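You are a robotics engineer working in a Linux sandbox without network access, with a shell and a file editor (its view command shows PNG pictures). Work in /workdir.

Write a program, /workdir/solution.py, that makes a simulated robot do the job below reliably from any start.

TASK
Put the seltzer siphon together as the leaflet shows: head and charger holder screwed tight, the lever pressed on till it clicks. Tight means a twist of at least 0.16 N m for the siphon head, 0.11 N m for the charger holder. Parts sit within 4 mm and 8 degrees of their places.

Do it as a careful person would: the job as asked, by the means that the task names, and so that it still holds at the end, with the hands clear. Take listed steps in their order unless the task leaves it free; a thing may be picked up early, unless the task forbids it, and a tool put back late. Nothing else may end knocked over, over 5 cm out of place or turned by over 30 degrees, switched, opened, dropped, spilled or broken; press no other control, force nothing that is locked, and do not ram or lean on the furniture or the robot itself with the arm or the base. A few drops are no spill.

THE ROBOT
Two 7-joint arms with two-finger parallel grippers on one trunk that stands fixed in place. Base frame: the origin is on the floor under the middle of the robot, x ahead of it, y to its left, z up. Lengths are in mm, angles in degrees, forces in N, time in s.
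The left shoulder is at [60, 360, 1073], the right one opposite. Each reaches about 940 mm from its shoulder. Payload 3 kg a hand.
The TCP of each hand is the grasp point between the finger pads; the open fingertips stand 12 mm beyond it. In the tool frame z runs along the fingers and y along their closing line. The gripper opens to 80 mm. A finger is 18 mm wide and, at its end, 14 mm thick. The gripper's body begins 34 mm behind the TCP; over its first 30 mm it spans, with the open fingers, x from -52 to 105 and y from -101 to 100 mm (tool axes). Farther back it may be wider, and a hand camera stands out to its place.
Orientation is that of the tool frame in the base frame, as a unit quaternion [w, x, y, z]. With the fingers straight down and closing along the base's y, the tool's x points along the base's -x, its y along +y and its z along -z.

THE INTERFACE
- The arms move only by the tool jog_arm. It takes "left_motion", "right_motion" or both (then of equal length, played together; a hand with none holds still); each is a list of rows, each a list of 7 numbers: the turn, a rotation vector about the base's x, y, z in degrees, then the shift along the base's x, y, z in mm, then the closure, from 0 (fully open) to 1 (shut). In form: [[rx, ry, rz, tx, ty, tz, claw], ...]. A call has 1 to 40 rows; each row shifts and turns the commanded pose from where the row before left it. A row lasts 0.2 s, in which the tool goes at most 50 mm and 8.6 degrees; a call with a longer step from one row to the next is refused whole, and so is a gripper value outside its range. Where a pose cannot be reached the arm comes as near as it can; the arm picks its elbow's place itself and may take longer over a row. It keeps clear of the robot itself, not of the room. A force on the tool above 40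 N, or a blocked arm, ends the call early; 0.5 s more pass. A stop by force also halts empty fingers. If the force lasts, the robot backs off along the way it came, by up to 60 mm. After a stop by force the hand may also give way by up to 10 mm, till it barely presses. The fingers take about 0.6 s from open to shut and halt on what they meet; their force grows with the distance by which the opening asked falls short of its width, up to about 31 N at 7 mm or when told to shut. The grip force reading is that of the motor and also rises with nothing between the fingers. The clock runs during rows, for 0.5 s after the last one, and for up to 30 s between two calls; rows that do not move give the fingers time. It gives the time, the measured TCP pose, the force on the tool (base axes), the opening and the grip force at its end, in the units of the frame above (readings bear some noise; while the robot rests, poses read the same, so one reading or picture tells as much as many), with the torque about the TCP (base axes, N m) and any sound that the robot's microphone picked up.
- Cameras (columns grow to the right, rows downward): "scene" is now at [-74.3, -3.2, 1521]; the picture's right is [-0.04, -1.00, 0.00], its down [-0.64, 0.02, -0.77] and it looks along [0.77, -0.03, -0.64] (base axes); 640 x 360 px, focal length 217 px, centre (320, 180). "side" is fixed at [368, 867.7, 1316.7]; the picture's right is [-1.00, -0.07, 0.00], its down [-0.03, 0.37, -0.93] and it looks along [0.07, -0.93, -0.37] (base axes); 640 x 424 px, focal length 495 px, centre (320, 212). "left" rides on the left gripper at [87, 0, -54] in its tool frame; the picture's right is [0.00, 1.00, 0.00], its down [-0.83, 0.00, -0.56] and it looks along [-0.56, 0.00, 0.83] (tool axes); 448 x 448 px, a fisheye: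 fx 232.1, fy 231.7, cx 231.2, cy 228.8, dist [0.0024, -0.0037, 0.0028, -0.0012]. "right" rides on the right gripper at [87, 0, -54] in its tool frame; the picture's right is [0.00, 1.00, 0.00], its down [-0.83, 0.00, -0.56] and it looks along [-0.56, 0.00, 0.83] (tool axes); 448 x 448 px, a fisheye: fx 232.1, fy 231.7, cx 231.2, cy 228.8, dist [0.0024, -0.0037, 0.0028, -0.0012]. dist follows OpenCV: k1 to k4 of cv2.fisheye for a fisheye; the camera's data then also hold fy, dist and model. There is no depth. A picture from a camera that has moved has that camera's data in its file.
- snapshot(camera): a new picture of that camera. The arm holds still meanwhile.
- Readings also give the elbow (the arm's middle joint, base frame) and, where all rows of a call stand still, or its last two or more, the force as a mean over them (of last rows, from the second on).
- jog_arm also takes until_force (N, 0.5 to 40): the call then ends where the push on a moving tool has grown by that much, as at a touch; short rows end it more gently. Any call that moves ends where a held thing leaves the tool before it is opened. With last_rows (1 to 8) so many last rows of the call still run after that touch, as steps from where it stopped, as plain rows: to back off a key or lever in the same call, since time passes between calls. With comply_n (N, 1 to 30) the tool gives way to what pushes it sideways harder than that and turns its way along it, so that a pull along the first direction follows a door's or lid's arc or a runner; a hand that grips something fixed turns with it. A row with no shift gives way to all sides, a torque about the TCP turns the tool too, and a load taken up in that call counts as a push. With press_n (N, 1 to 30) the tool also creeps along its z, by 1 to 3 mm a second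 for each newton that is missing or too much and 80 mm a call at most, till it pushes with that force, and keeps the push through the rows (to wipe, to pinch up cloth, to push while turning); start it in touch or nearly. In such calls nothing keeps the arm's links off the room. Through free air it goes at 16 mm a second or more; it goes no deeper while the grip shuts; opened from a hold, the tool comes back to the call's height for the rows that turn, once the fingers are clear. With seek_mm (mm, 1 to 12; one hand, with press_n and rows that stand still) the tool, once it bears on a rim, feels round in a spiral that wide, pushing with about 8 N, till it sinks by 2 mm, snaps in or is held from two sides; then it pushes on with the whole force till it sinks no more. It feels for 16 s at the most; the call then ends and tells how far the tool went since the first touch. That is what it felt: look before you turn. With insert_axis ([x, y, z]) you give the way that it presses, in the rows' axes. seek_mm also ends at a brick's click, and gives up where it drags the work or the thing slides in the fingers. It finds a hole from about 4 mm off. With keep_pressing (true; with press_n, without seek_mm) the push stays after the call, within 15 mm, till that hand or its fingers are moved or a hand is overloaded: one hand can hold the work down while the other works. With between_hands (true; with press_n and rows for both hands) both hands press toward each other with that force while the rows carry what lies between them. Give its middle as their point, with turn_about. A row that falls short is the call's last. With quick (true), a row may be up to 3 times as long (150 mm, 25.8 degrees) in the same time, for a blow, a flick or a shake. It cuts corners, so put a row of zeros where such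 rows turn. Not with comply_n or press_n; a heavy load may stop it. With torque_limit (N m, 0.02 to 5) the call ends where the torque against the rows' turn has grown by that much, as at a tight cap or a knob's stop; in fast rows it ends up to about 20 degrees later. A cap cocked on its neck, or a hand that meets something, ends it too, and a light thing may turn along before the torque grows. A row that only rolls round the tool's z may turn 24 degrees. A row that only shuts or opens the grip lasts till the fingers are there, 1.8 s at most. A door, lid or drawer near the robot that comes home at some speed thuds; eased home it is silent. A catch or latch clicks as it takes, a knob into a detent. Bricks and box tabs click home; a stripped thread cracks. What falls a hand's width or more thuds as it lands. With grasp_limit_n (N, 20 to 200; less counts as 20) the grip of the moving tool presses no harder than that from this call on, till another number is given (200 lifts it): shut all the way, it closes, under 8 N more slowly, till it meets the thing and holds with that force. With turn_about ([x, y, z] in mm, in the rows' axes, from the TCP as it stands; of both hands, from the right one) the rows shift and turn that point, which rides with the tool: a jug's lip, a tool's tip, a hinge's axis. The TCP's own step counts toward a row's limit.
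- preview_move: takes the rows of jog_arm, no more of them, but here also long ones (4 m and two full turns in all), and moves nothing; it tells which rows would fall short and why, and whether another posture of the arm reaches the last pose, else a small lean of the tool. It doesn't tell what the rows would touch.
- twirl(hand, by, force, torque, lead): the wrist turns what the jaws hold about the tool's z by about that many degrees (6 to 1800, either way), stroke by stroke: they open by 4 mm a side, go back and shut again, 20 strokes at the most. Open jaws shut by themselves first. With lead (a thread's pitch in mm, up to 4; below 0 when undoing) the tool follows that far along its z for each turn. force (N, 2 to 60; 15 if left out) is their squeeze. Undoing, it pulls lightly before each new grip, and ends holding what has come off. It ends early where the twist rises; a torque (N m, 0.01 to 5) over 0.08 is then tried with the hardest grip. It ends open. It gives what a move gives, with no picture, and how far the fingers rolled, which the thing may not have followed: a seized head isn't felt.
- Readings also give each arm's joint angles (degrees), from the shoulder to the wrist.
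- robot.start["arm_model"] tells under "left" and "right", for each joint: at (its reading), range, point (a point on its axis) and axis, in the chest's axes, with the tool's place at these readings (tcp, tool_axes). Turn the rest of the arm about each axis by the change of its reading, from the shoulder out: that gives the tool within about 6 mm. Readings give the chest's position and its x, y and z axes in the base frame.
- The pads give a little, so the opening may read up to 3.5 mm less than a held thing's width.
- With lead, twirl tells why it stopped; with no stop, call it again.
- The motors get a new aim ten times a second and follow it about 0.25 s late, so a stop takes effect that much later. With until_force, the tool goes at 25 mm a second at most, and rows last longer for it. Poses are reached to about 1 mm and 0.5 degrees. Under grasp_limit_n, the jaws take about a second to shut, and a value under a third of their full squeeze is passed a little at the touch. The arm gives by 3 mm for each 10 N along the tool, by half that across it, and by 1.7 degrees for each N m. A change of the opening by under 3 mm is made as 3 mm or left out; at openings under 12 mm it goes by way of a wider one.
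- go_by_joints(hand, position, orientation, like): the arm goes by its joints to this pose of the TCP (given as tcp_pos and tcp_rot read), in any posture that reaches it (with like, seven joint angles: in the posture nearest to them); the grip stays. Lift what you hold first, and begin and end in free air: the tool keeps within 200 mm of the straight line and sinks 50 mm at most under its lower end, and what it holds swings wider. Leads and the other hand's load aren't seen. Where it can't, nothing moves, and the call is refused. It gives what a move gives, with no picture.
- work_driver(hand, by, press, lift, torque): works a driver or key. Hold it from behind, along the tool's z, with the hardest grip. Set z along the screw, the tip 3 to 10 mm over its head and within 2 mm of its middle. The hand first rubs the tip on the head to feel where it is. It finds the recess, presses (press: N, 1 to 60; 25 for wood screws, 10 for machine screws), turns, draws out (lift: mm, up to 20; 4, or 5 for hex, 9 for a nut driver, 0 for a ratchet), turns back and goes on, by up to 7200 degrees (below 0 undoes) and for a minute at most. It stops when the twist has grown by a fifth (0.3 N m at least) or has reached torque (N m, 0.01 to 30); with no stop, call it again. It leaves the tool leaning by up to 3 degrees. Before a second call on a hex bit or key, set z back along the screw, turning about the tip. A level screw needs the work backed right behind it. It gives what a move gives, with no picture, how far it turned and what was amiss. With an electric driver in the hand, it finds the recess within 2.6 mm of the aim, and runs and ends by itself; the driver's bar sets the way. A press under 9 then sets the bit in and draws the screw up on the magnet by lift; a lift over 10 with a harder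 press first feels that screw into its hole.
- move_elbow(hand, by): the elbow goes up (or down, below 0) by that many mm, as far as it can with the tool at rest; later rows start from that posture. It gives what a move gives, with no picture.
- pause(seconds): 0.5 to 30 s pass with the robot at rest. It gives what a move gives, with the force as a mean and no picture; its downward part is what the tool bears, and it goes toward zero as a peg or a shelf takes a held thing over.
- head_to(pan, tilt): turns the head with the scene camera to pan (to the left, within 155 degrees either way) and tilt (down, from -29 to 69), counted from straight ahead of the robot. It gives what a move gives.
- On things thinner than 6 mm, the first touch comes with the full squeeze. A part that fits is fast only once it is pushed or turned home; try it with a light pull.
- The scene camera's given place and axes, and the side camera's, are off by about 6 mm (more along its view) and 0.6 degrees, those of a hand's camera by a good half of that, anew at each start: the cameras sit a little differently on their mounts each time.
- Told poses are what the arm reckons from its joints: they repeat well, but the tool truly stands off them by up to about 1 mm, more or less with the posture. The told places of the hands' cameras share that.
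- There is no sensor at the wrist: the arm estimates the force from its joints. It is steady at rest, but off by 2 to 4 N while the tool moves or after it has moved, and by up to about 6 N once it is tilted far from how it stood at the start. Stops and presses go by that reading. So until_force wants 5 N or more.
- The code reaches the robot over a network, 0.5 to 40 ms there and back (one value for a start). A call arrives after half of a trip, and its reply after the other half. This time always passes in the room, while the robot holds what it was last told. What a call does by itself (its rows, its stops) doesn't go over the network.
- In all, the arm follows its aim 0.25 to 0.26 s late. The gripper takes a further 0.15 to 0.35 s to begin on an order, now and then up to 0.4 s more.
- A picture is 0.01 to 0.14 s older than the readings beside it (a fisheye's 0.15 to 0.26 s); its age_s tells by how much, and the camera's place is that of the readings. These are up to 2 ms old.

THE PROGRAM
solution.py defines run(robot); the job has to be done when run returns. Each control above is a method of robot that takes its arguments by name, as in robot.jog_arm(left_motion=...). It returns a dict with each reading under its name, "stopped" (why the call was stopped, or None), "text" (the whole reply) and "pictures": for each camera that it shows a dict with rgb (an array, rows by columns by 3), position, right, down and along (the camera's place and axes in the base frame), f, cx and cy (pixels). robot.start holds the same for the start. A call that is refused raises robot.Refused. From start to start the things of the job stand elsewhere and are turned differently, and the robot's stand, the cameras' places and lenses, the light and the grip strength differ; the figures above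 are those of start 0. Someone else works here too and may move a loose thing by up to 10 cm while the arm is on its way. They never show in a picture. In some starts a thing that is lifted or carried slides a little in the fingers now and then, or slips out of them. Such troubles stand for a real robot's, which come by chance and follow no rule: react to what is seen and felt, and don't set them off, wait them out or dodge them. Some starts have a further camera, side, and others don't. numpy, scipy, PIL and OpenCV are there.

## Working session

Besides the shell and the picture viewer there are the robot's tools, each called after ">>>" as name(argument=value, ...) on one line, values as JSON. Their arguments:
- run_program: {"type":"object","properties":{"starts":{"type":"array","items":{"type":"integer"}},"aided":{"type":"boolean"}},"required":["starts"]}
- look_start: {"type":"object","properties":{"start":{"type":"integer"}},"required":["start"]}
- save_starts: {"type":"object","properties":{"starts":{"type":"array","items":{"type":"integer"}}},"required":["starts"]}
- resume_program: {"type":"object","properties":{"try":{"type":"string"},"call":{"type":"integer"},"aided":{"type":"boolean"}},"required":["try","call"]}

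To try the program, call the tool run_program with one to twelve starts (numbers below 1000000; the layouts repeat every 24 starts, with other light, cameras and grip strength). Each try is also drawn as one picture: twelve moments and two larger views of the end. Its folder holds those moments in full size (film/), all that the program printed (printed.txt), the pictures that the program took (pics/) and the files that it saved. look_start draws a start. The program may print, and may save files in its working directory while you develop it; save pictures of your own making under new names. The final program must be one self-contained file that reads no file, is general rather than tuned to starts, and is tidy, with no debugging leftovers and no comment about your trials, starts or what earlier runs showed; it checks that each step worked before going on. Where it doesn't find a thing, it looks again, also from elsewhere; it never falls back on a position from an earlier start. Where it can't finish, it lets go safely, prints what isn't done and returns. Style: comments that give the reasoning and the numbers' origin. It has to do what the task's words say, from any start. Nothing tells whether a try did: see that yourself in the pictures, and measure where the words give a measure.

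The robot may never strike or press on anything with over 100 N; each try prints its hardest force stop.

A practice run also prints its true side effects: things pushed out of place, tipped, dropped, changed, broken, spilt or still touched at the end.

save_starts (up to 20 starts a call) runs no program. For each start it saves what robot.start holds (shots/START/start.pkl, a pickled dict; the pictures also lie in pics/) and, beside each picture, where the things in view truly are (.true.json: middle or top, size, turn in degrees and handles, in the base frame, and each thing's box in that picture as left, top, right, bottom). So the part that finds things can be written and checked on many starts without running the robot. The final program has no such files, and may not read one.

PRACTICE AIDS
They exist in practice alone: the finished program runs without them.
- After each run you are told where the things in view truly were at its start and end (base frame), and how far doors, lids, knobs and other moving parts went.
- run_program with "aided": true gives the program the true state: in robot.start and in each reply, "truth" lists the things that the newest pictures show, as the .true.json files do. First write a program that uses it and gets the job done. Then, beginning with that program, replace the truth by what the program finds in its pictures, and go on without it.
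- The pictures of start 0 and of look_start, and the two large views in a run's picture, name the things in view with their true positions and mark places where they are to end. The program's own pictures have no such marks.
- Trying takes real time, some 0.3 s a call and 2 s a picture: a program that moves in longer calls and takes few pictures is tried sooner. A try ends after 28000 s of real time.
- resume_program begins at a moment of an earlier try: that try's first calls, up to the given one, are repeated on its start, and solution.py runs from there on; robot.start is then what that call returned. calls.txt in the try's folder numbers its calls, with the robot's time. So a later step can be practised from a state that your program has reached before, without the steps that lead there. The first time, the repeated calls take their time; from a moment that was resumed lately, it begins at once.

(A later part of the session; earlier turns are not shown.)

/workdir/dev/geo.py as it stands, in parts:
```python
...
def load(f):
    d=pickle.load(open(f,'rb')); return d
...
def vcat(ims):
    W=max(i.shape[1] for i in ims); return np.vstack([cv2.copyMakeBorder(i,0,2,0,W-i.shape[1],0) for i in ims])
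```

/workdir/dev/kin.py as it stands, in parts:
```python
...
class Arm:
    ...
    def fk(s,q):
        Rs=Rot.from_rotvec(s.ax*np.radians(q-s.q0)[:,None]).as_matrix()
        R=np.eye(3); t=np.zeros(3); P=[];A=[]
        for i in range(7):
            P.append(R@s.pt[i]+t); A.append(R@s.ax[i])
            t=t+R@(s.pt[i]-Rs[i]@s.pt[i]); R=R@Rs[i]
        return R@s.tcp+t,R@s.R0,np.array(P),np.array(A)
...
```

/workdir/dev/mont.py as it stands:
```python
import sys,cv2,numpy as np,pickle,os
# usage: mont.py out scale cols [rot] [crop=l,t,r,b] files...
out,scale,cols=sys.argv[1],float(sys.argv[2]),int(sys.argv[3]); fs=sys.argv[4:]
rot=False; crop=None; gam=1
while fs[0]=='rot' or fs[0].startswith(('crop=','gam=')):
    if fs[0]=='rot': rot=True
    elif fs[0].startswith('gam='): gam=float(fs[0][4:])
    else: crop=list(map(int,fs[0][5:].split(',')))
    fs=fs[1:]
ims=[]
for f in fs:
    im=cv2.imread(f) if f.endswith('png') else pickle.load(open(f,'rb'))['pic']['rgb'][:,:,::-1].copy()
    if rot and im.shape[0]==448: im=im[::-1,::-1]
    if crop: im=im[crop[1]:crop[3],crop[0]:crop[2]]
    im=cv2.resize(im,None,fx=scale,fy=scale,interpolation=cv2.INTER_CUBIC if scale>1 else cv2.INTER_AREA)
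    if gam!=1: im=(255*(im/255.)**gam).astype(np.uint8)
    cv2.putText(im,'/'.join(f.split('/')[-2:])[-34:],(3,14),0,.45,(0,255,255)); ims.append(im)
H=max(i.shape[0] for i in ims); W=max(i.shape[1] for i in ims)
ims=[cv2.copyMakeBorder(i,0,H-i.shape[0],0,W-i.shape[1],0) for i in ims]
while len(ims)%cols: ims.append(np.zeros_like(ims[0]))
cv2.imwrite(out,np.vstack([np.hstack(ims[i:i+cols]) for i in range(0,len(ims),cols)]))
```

View /workdir/dev/v.png

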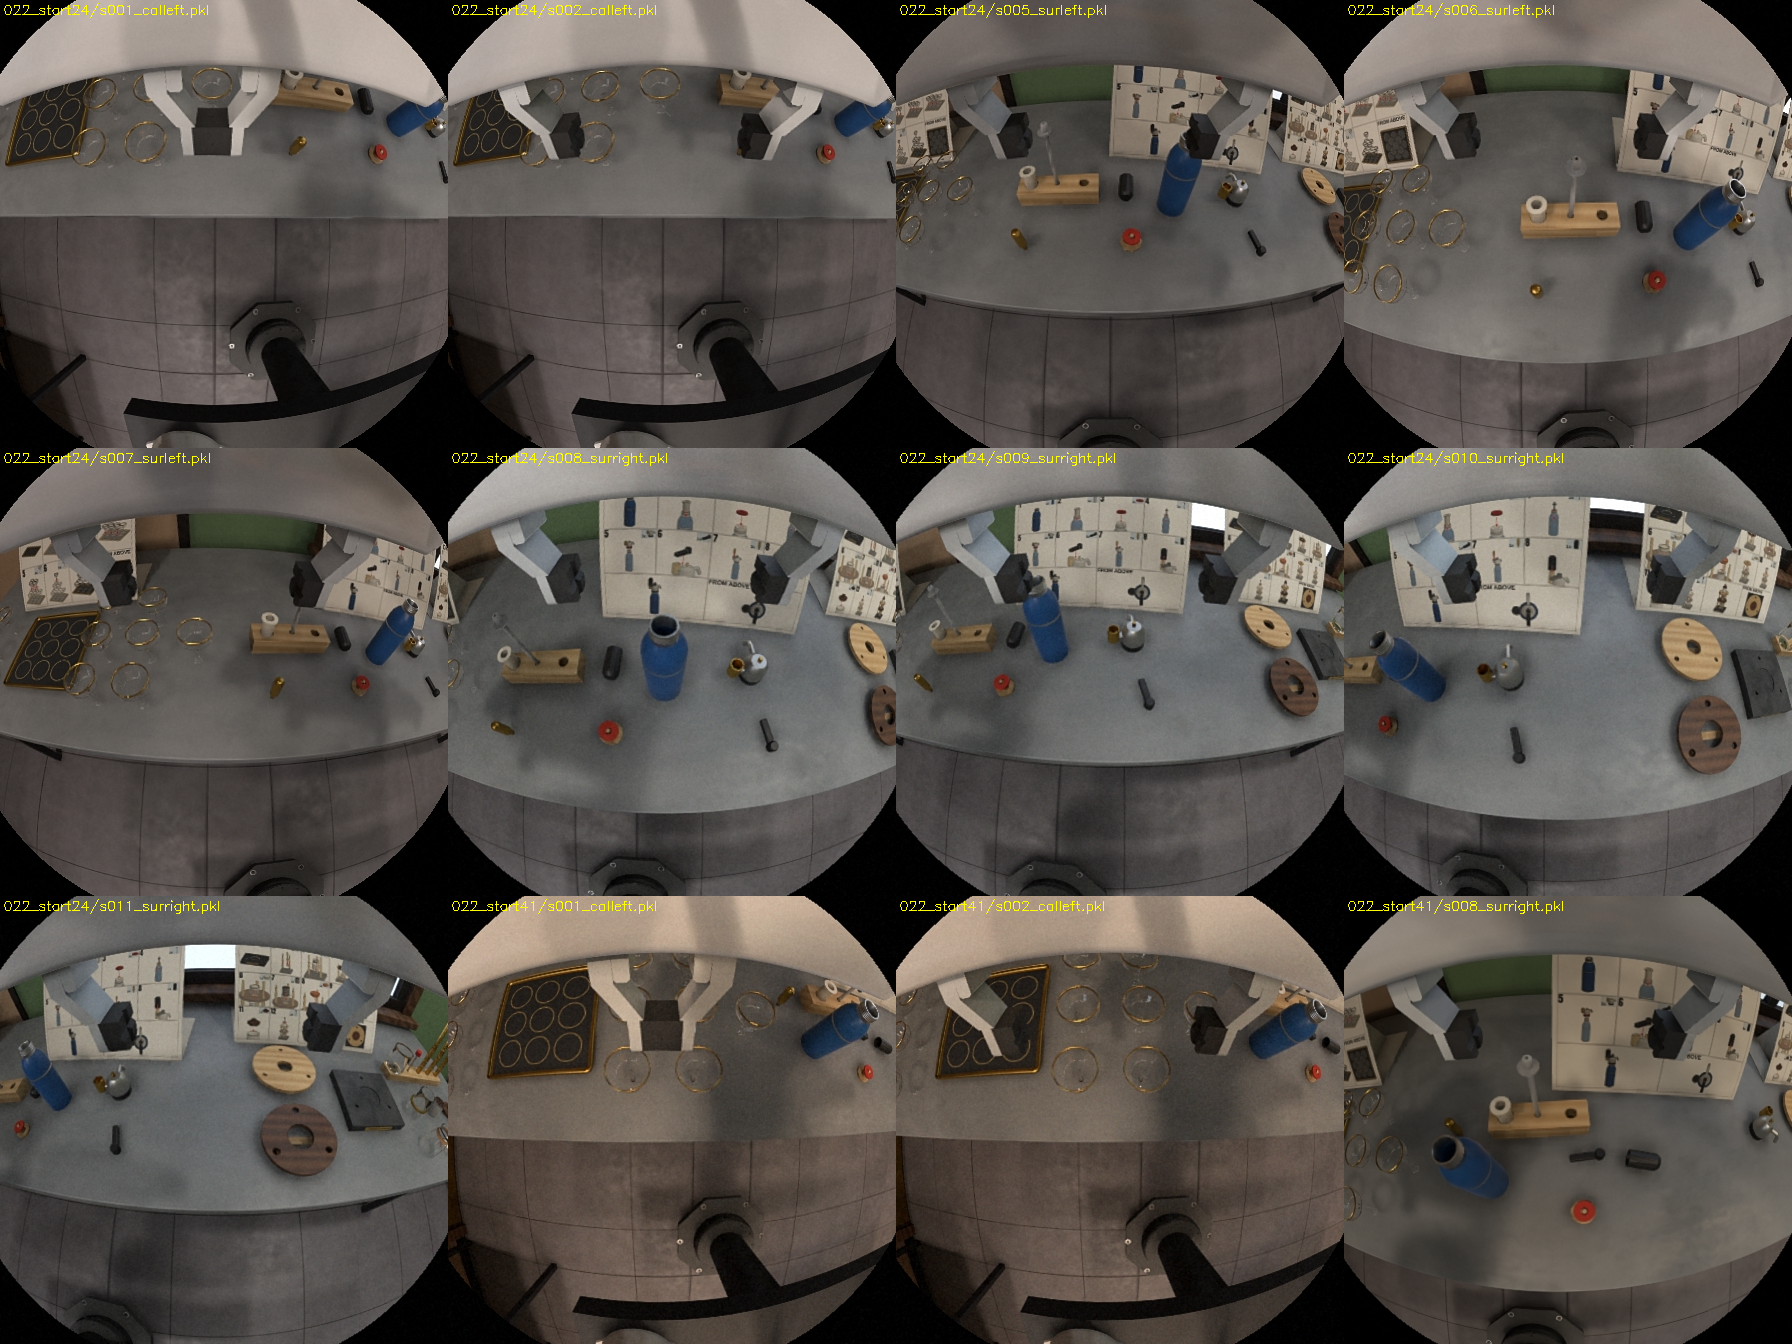

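View /workdir/start0/pics/000_scene.png

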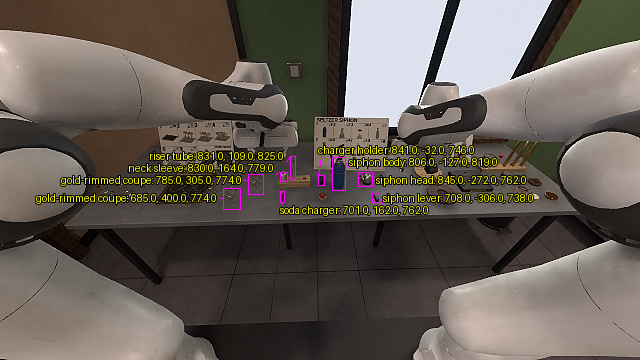

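View /workdir/dev/layouts.png

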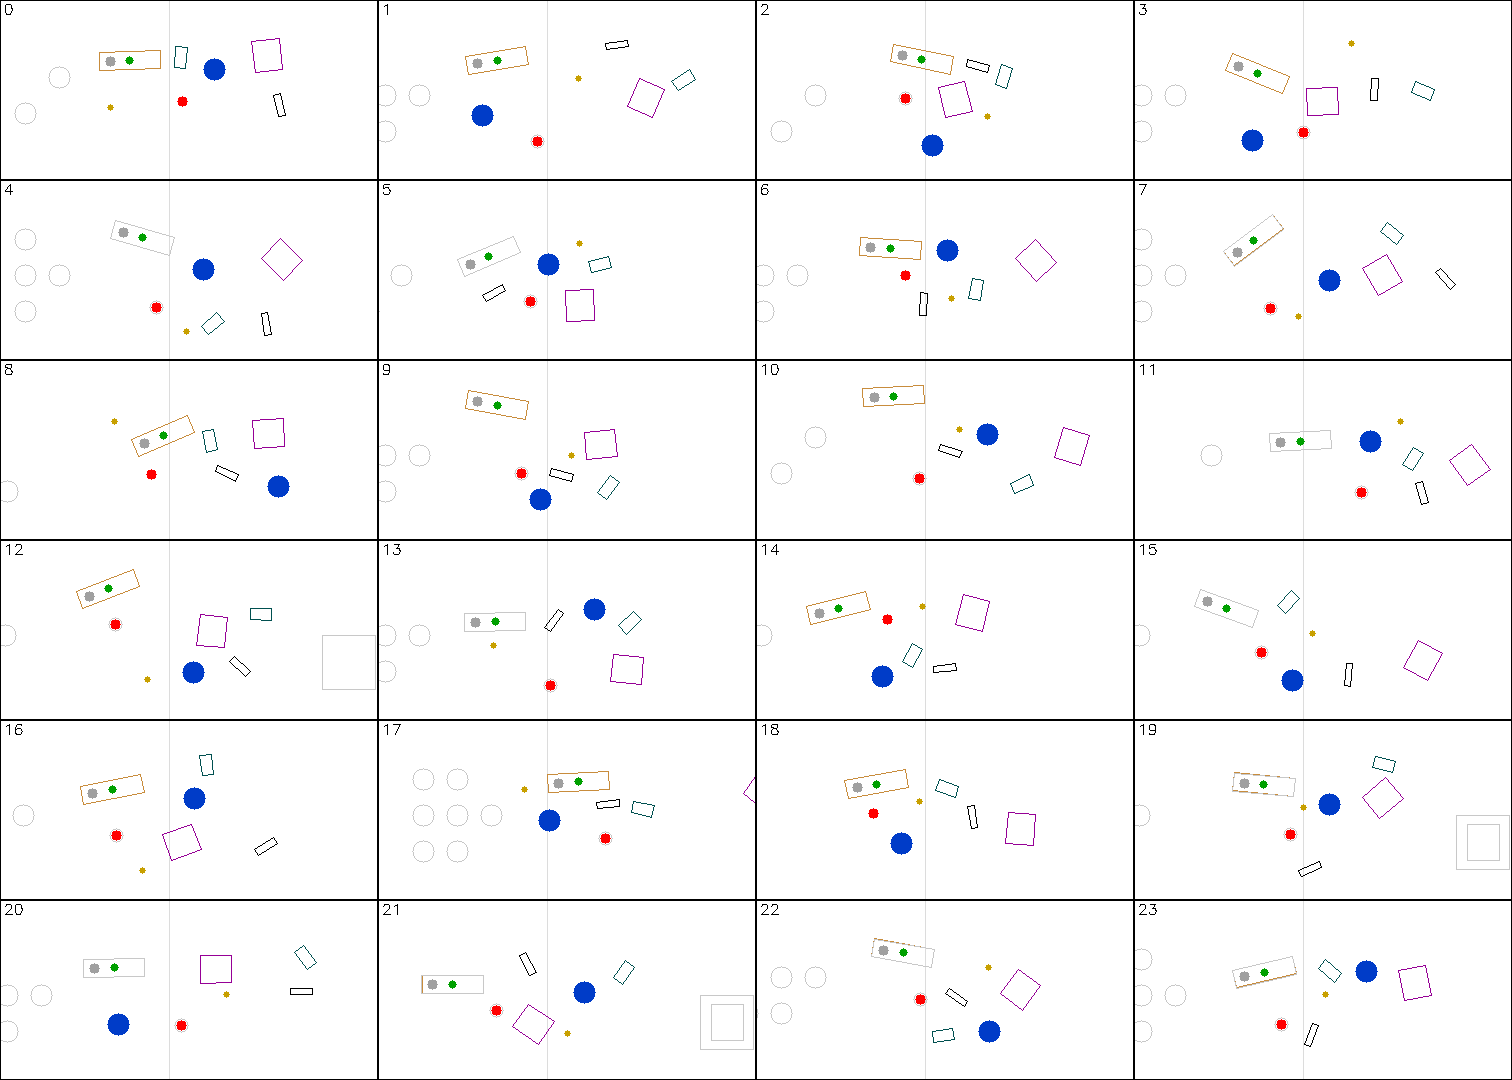

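```bash
cd /workdir && cat > dev/t_null.py <<'E'
import sys,glob,pickle; sys.path.insert(0,'dev')
from kin import *
np.set_printoptions(precision=1,suppress=True,linewidth=170)
D=[]
for f in sorted(glob.glob('runs/022*/joints.pkl')):
    m,log=pickle.load(open(f,'rb'))
    for h,q0,a,b,q1,el in log:
        if np.abs(np.array(q0)-q1).max()>3: D.append((Arm(m[h]),h,np.array(q0),a,b,np.array(q1),np.array(el)))
print(len(D)); print({k:np.round(v,2).tolist() for k,v in m['right'].items()})
def sim(A,q,a,b,W=np.ones(7),n=20):
    w=Rot.from_matrix(b[1]@a[1].T).as_rotvec(); q=q.copy()
    for k in range(1,n+3):
        t=min(1,k/n); p=a[0]+(b[0]-a[0])*t; R=Rot.from_rotvec(w*t).as_matrix()@a[1]
        c,C,P,Ax=A.fk(q); e=np.r_[(p-c)/300,Rot.from_matrix(R@C.T).as_rotvec()]
        J=np.vstack([np.cross(Ax,c-P).T/300,Ax.T]); Ji=(W[:,None]*J.T)@np.linalg.inv((J*W)@J.T+1e-4*np.eye(6))
        q+=np.degrees(Ji@e)
    return q
for A,h,q0,a,b,q1,el in D[:40]:
    q=sim(A,q0,a,b); P=A.fk(q)[2]; P1=A.fk(q1)[2]
    print(h[0],q1,'pred-act',q-q1,'elbow err',round(np.linalg.norm(P[3]-P1[3])),'wrist',round(np.linalg.norm(P[5]-P1[5])))
E
python3 dev/t_null.py
```

```text
144Traceback (most recent call last):
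  File "/workdir/dev/t_null.py", line 9, in <module>
    print(len(D)); print({k:np.round(v,2).tolist() for k,v in m['right'].items()})
                            ~~~~~~~~^^^^^
    return _wrapfunc(a, 'round', decimals=decimals, out=out)
    return _wrapit(obj, method, *args, **kwds)
    result = getattr(arr, method)(*args, **kwds)
numpy._core._exceptions._UFuncOutputCastingError: Cannot cast ufunc 'multiply' output from dtype('float64') to dtype('bool') with casting rule 'same_kind'
```

```bash
cd /workdir && sed -i 's/print({k:np.round(v,2).tolist() for k,v in m\[.right.\].items()})/print(m["right"])/' dev/t_null.py && python3 dev/t_null.py
```

```text
144
{'at': [4.91, -1.25, 4.53, 120.73, 0.12, 60.51, 9.46], 'range': [[-164.0, 164.0], [-99.0, 99.0], [-164.0, 164.0], [6.0, 174.0], [-164.0, 164.0], [-33.0, 179.0], [-209.0, 119.0]], 'point': [[60.0, -360.0, 0.0], [60.0, -360.0, 0.0], [53.2, -360.6, 315.9], [134.5, -347.1, 317.7], [504.3, -285.8, 200.5], [504.3, -285.8, 200.5], [591.2, -271.5, 93.5]], 'axis': [[0.0, 0.0, 1.0], [-0.0855, 0.9963, 0.0], [-0.0217, -0.0019, 0.9998], [-0.1639, 0.9865, -0.0017], [0.8588, 0.1419, -0.4923], [-0.1629, 0.9866, 0.0001], [-0.0001, 0.0001, -1.0]], 'slides': [False, False, False, False, False, False, False], 'tcp': [591.1, -271.5, -6.5], 'tool_axes': [[-1.0, 0.0015, 0.0001], [0.0015, 1.0, 0.0001], [-0.0001, 0.0001, -1.0]]}
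l [10.3 20.8 -5.8 95.5  4.2 93.7  3.5] pred-act [ 0.4  0.1 -0.4 -0.1  0.2  0.2 -0.1] elbow err 1 wrist 1
r [ 2.3 20.5  3.5 96.   1.7 93.2  5.5] pred-act [-0.1 -0.1  0.   0.1 -0.  -0.1  0. ] elbow err 0 wrist 1
l [29.8 18.5  4.5 96.8 -1.7 64.7 34.7] pred-act [ 0.6 -0.  -0.7 -0.   0.3 -0.  -0.1] elbow err 1 wrist 0
l [17.6 36.5  0.8 67.3  2.1 83.5 17.9] pred-act [ 0.1  0.  -0.1 -0.   0.2  0.  -0.1] elbow err 1 wrist 1
l [ 12.1   1.1  -2.8 120.4   0.3  58.5   9.2] pred-act [ 0.2 -0.  -0.2  0.   0.  -0.  -0. ] elbow err 0 wrist 0
r [13.8 37.1  6.7 66.4 -1.3 84.3 19.9] pred-act [ 0.   0.1  0.  -0.2 -0.   0.1  0. ] elbow err 1 wrist 1
r [  7.2   1.8   4.3 119.5  -0.2  58.8  11.7] pred-act [ 0.1  0.  -0.   0.  -0.1  0.  -0. ] elbow err 0 wrist 1
r [-0.9 30.5 -1.  77.   0.3 80.6 -1.9] pred-act [-0.1 -0.   0.1 -0.   0.   0.   0. ] elbow err 0 wrist 1
r [ -8.7   2.8  -5.9 118.3   0.1  58.9 -14.8] pred-act [ 0.1 -0.  -0.1  0.1 -0.  -0.1  0. ] elbow err 0 wrist 0
l [  4.1 -29.6 -14.4 135.3  -7.1  73.7  -6.5] pred-act [-1.5  0.1  1.3  0.   0.7 -0.1 -0.6] elbow err 4 wrist 1
r [ 18.1  -1.2   8.6 121.9  49.4  46.1 -88. ] pred-act [-0.2 -0.   0.3 -0.   0.1 -0.1 -0.1] elbow err 0 wrist 0
r [-11.  -15.2  30.1 142.    1.7  19.2  11.8] pred-act [-0.5 -0.   0.5 -0.   0.3  0.1 -0.2] elbow err 1 wrist 0
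r [   5.3   -8.1   -7.   125.9    3.8   64.4 -118.5] pred-act [-0.2  0.   0.2 -0.  -0.   0.  -0.1] elbow err 0 wrist 0
r [20.5 32.  -1.  70.3  5.7 90.5 23.1] pred-act [ 0.1 -0.1 -0.2  0.1  0.  -0.  -0. ] elbow err 0 wrist 1
r [  9.4  21.3   3.2  86.5  -5.7  76.3 -45.6] pred-act [ 0.3  0.1 -0.4 -0.   0.1  0.  -0.1] elbow err 0 wrist 1
r [  2.9  27.9  19.5  87.5  27.6  50.5 -74.5] pred-act [ 0.3 -0.  -0.4 -0.   0.2  0.  -0.1] elbow err 1 wrist 0
r [ 27.3   3.8  -6.4 124.9 -19.2   7.5  22.3] pred-act [ 0.3  0.  -0.3  0.   0.4  0.  -0.5] elbow err 0 wrist 1
r [ 12.7  -1.1 -16.4 121.4  -0.8  56.    5.8] pred-act [ 1.5 -0.1 -1.6 -0.   0.   0.1 -0.1] elbow err 1 wrist 1
l [ 7.1 20.6 -2.  95.7  3.1 93.5  4.3] pred-act [ 0.1 -0.  -0.2  0.   0.  -0.1  0. ] elbow err 0 wrist 0
r [ 3.5 20.9  2.1 95.4  2.  93.8  5.2] pred-act [-0.1  0.   0.1  0.   0.  -0.1 -0.1] elbow err 0 wrist 0
l [26.7 18.6  8.  96.7 -2.6 64.9 35.4] pred-act [ 0.3 -0.  -0.4  0.   0.1  0.  -0. ] elbow err 0 wrist 1
l [15.7 36.7  3.9 66.9  0.2 84.  19.1] pred-act [ 0.   0.  -0.1 -0.   0.  -0.   0. ] elbow err 0 wrist 1
l [  8.9   1.1   0.6 120.4  -0.2  58.5   9.5] pred-act [ 0.2 -0.1 -0.2  0.1  0.  -0.1  0.1] elbow err 0 wrist 1
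r [14.6 37.4  5.4 66.  -0.6 84.6 19.5] pred-act [ 0.1  0.  -0.  -0.1  0.1 -0.   0. ] elbow err 0 wrist 1
r [  8.5   1.9   3.  119.4  -0.1  58.8  11.4] pred-act [ 0.1 -0.  -0.1  0.   0.   0.1  0. ] elbow err 0 wrist 0
r [ 0.  30.5 -2.2 77.   0.9 80.7 -2.3] pred-act [-0.   0.  -0.  -0.1 -0.1  0.1 -0. ] elbow err 0 wrist 1
r [ -7.4   2.9  -7.2 118.1   0.3  59.  -14.8] pred-act [ 0.1  0.  -0.1 -0.  -0.   0.1  0.1] elbow err 0 wrist 0
l [ -0.7 -29.4 -10.5 135.7  -5.3  73.2  -8.3] pred-act [ 0.3 -0.  -0.2  0.  -0.1 -0.1  0.1] elbow err 1 wrist 0
r [  9.7  42.7   3.5  53.9   3.2 100.2  18.7] pred-act [ 0.1 -0.   0.   0.1 -0.   0.1  0. ] elbow err 0 wrist 1
r [ 7.6 28.6  3.8 73.  -0.9 90.2  4.6] pred-act [-0.   0.   0.  -0.1  0.   0.1  0.1] elbow err 0 wrist 1
r [16.4 17.9  3.6 88.4 10.7 81.4 55.9] pred-act [ 0.   0.1 -0.  -0.2  0.1  0.1 -0.1] elbow err 1 wrist 1
r [  7.6 -13.1   0.2 132.7 -12.   58.4 -97.7] pred-act [-0.2 -0.   0.2  0.  -0.1 -0.   0. ] elbow err 0 wrist 0
r [ 15.6   4.7  20.4 112.5  -8.2  60.9  69.3] pred-act [-0.8  0.   0.7  0.   0.   0.  -0. ] elbow err 0 wrist 1
r [ 1.9  9.2 10.8 97.9  3.9 96.4 12.9] pred-act [-0.2  0.   0.2 -0.  -0.   0.   0. ] elbow err 0 wrist 0
r [   1.8   -7.    11.   125.1   -8.2   59.8 -100.4] pred-act [-0.6 -0.   0.7  0.   0.1 -0.  -0.1] elbow err 1 wrist 1
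r [  9.3   0.5  16.5 116.3  16.   63.1 -94. ] pred-act [-0.3  0.   0.4  0.  -0.  -0.1  0.1] elbow err 0 wrist 1
l [ 4.8 20.5  0.6 95.9  2.6 93.3  4.8] pred-act [ 0.1 -0.  -0.1  0.   0.  -0.   0.1] elbow err 0 wrist 0
r [ 2.7 20.7  3.1 95.7  1.7 93.3  5.6] pred-act [-0.  -0.  -0.   0.1  0.  -0.   0. ] elbow err 0 wrist 0
l [24.7 19.  10.3 96.4 -3.5 65.2 36. ] pred-act [ 0.1 -0.  -0.2 -0.1  0.1  0.1 -0.1] elbow err 0 wrist 1
l [14.4 37.   5.9 66.7 -1.  84.  19.6] pred-act [-0.1 -0.   0.1  0.  -0.1 -0.   0.1] elbow err 0 wrist 0
```

```bash
cd /workdir && python3 dev/mont.py dev/v.png 4 3 rot gam=.6 crop=140,60,290,175 runs/022_start24/s001*.pkl runs/022_start26/s003*.pkl runs/022_start33/s003*.pkl && python3 dev/mont.py dev/v2.png 4.5 1 rot gam=.6 crop=30,60,410,175 runs/022_start26/s004*.pkl runs/022_start33/s004*.pkl && python3 -c "
import cv2,sys; sys.path.insert(0,'dev')
from geo import *
cv2.imwrite('dev/v.png',vcat([cv2.imread('dev/v.png'),cv2.imread('dev/v2.png')]))
import glob
for f in sorted(glob.glob('runs/022*/s00[13]*.pkl'))[:6]:
    d=load(f); print({k:(np.round(v,4).tolist() if not isinstance(v,str) else v) for k,v in d['pic'].items() if k!='rgb'})
print(d['read']); print(d['truth'][:2] if isinstance(d['truth'],list) else d['truth'].keys())
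"
```

```text
{'position': [550.8, 299.8, 1109.7], 'right': [-0.0001, 1.0, 0.0003], 'down': [0.9973, 0.0001, 0.074], 'along': [0.074, 0.0003, -0.9973], 'f': 232.1, 'cx': 231.2, 'cy': 228.8, 'fy': 231.7, 'dist': [0.0024, -0.0037, 0.0028, -0.0012], 'model': 'fisheye', 'age_s': 0.176}
{'position': [549.8, -299.9, 1110.0], 'right': [-0.0007, 1.0, -0.0002], 'down': [0.9969, 0.0007, 0.0794], 'along': [0.0794, -0.0002, -0.9969], 'f': 232.1, 'cx': 231.2, 'cy': 228.8, 'fy': 231.7, 'dist': [0.0024, -0.0037, 0.0028, -0.0012], 'model': 'fisheye', 'age_s': 0.222}
{'position': [552.3, 300.4, 1109.7], 'right': [0.0014, 1.0, 0.0016], 'down': [0.997, -0.0015, 0.0777], 'along': [0.0777, 0.0015, -0.997], 'f': 232.1, 'cx': 231.2, 'cy': 228.8, 'fy': 231.7, 'dist': [0.0024, -0.0037, 0.0028, -0.0012], 'model': 'fisheye', 'age_s': 0.241}
{'position': [553.3, -300.4, 1110.0], 'right': [-0.0021, 1.0, -0.0009], 'down': [0.9974, 0.0023, 0.0714], 'along': [0.0714, -0.0006, -0.9974], 'f': 232.1, 'cx': 231.2, 'cy': 228.8, 'fy': 231.7, 'dist': [0.0024, -0.0037, 0.0028, -0.0012], 'model': 'fisheye', 'age_s': 0.211}
{'position': [551.1, 300.2, 1109.2], 'right': [-0.0012, 1.0, -0.0004], 'down': [0.9971, 0.0012, 0.0762], 'along': [0.0762, -0.0003, -0.9971], 'f': 232.1, 'cx': 231.2, 'cy': 228.8, 'fy': 231.7, 'dist': [0.0024, -0.0037, 0.0028, -0.0012], 'model': 'fisheye', 'age_s': 0.187}
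{'position': [552.5, -299.0, 1110.0], 'right': [0.0009, 1.0, -0.0006], 'down': [0.997, -0.0009, 0.0764], 'along': [0.0764, -0.0006, -0.997], 'f': 232.1, 'cx': 231.2, 'cy': 228.8, 'fy': 231.7, 'dist': [0.0024, -0.0037, 0.0028, -0.0012], 'model': 'fisheye', 'age_s': 0.193}
{'stopped': None, 'time': 7.4, 'left_tcp_pos': [599.7, 299.4, 1019.6], 'left_tcp_rot': [-0.257, 0.0, 0.966, -0.001], 'left_contact_force': [-0.4, 0.6, -1.1], 'left_mean force': [-0.47, 0.55, -1.1], 'left_moment': [0.06, 0.18, 0.03], 'left_opening': 79.5, 'left_grip_force': 0.2, 'left_joint angles': [4.8, 20.6, 0.6, 95.9, 2.6, 93.3, 4.8], 'left_elbow': [247.0, 343.0, 1340.0], 'right_tcp_pos': [600.0, -299.8, 1019.6], 'right_tcp_rot': [-0.257, 0.001, 0.966, -0.001], 'right_contact_force': [-1.0, -0.6, 0.5], 'right_mean force': [-0.78, -0.61, 0.29], 'right_moment': [-0.13, -0.09, -0.13], 'right_opening': 0.0, 'right_grip_force': 33.2, 'right_joint angles': [2.7, 20.7, 3.1, 95.7, 1.7, 93.3, 5.6], 'right_elbow': [248.0, -346.9, 1339.8], "right joints allow a turn about the tool's z of": [120.0, -220.0], 'chest position': [-0.0, 0.1, 1073.1], 'chest axes': [[1.0, 0.0, 0.0], [0.0, 1.0, 0.0], [0.0, 0.0, 1.0]], 'head pan, tilt': [-8.2, 42.2]}
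[{'name': 'siphon body', 'centre': [752.0, -95.0, 819.0], 'size': [62.0, 62.0, 178.0], 'yaw': 120.0, 'tilt': 0, 'foot_top_z': [730.0, 908.0]}, {'name': 'neck sleeve', 'centre': [854.0, 127.0, 779.0], 'size': [33.0, 33.0, 59.0], 'yaw': -106.0, 'tilt': 0, 'foot_top_z': [750.0, 809.0]}]
```

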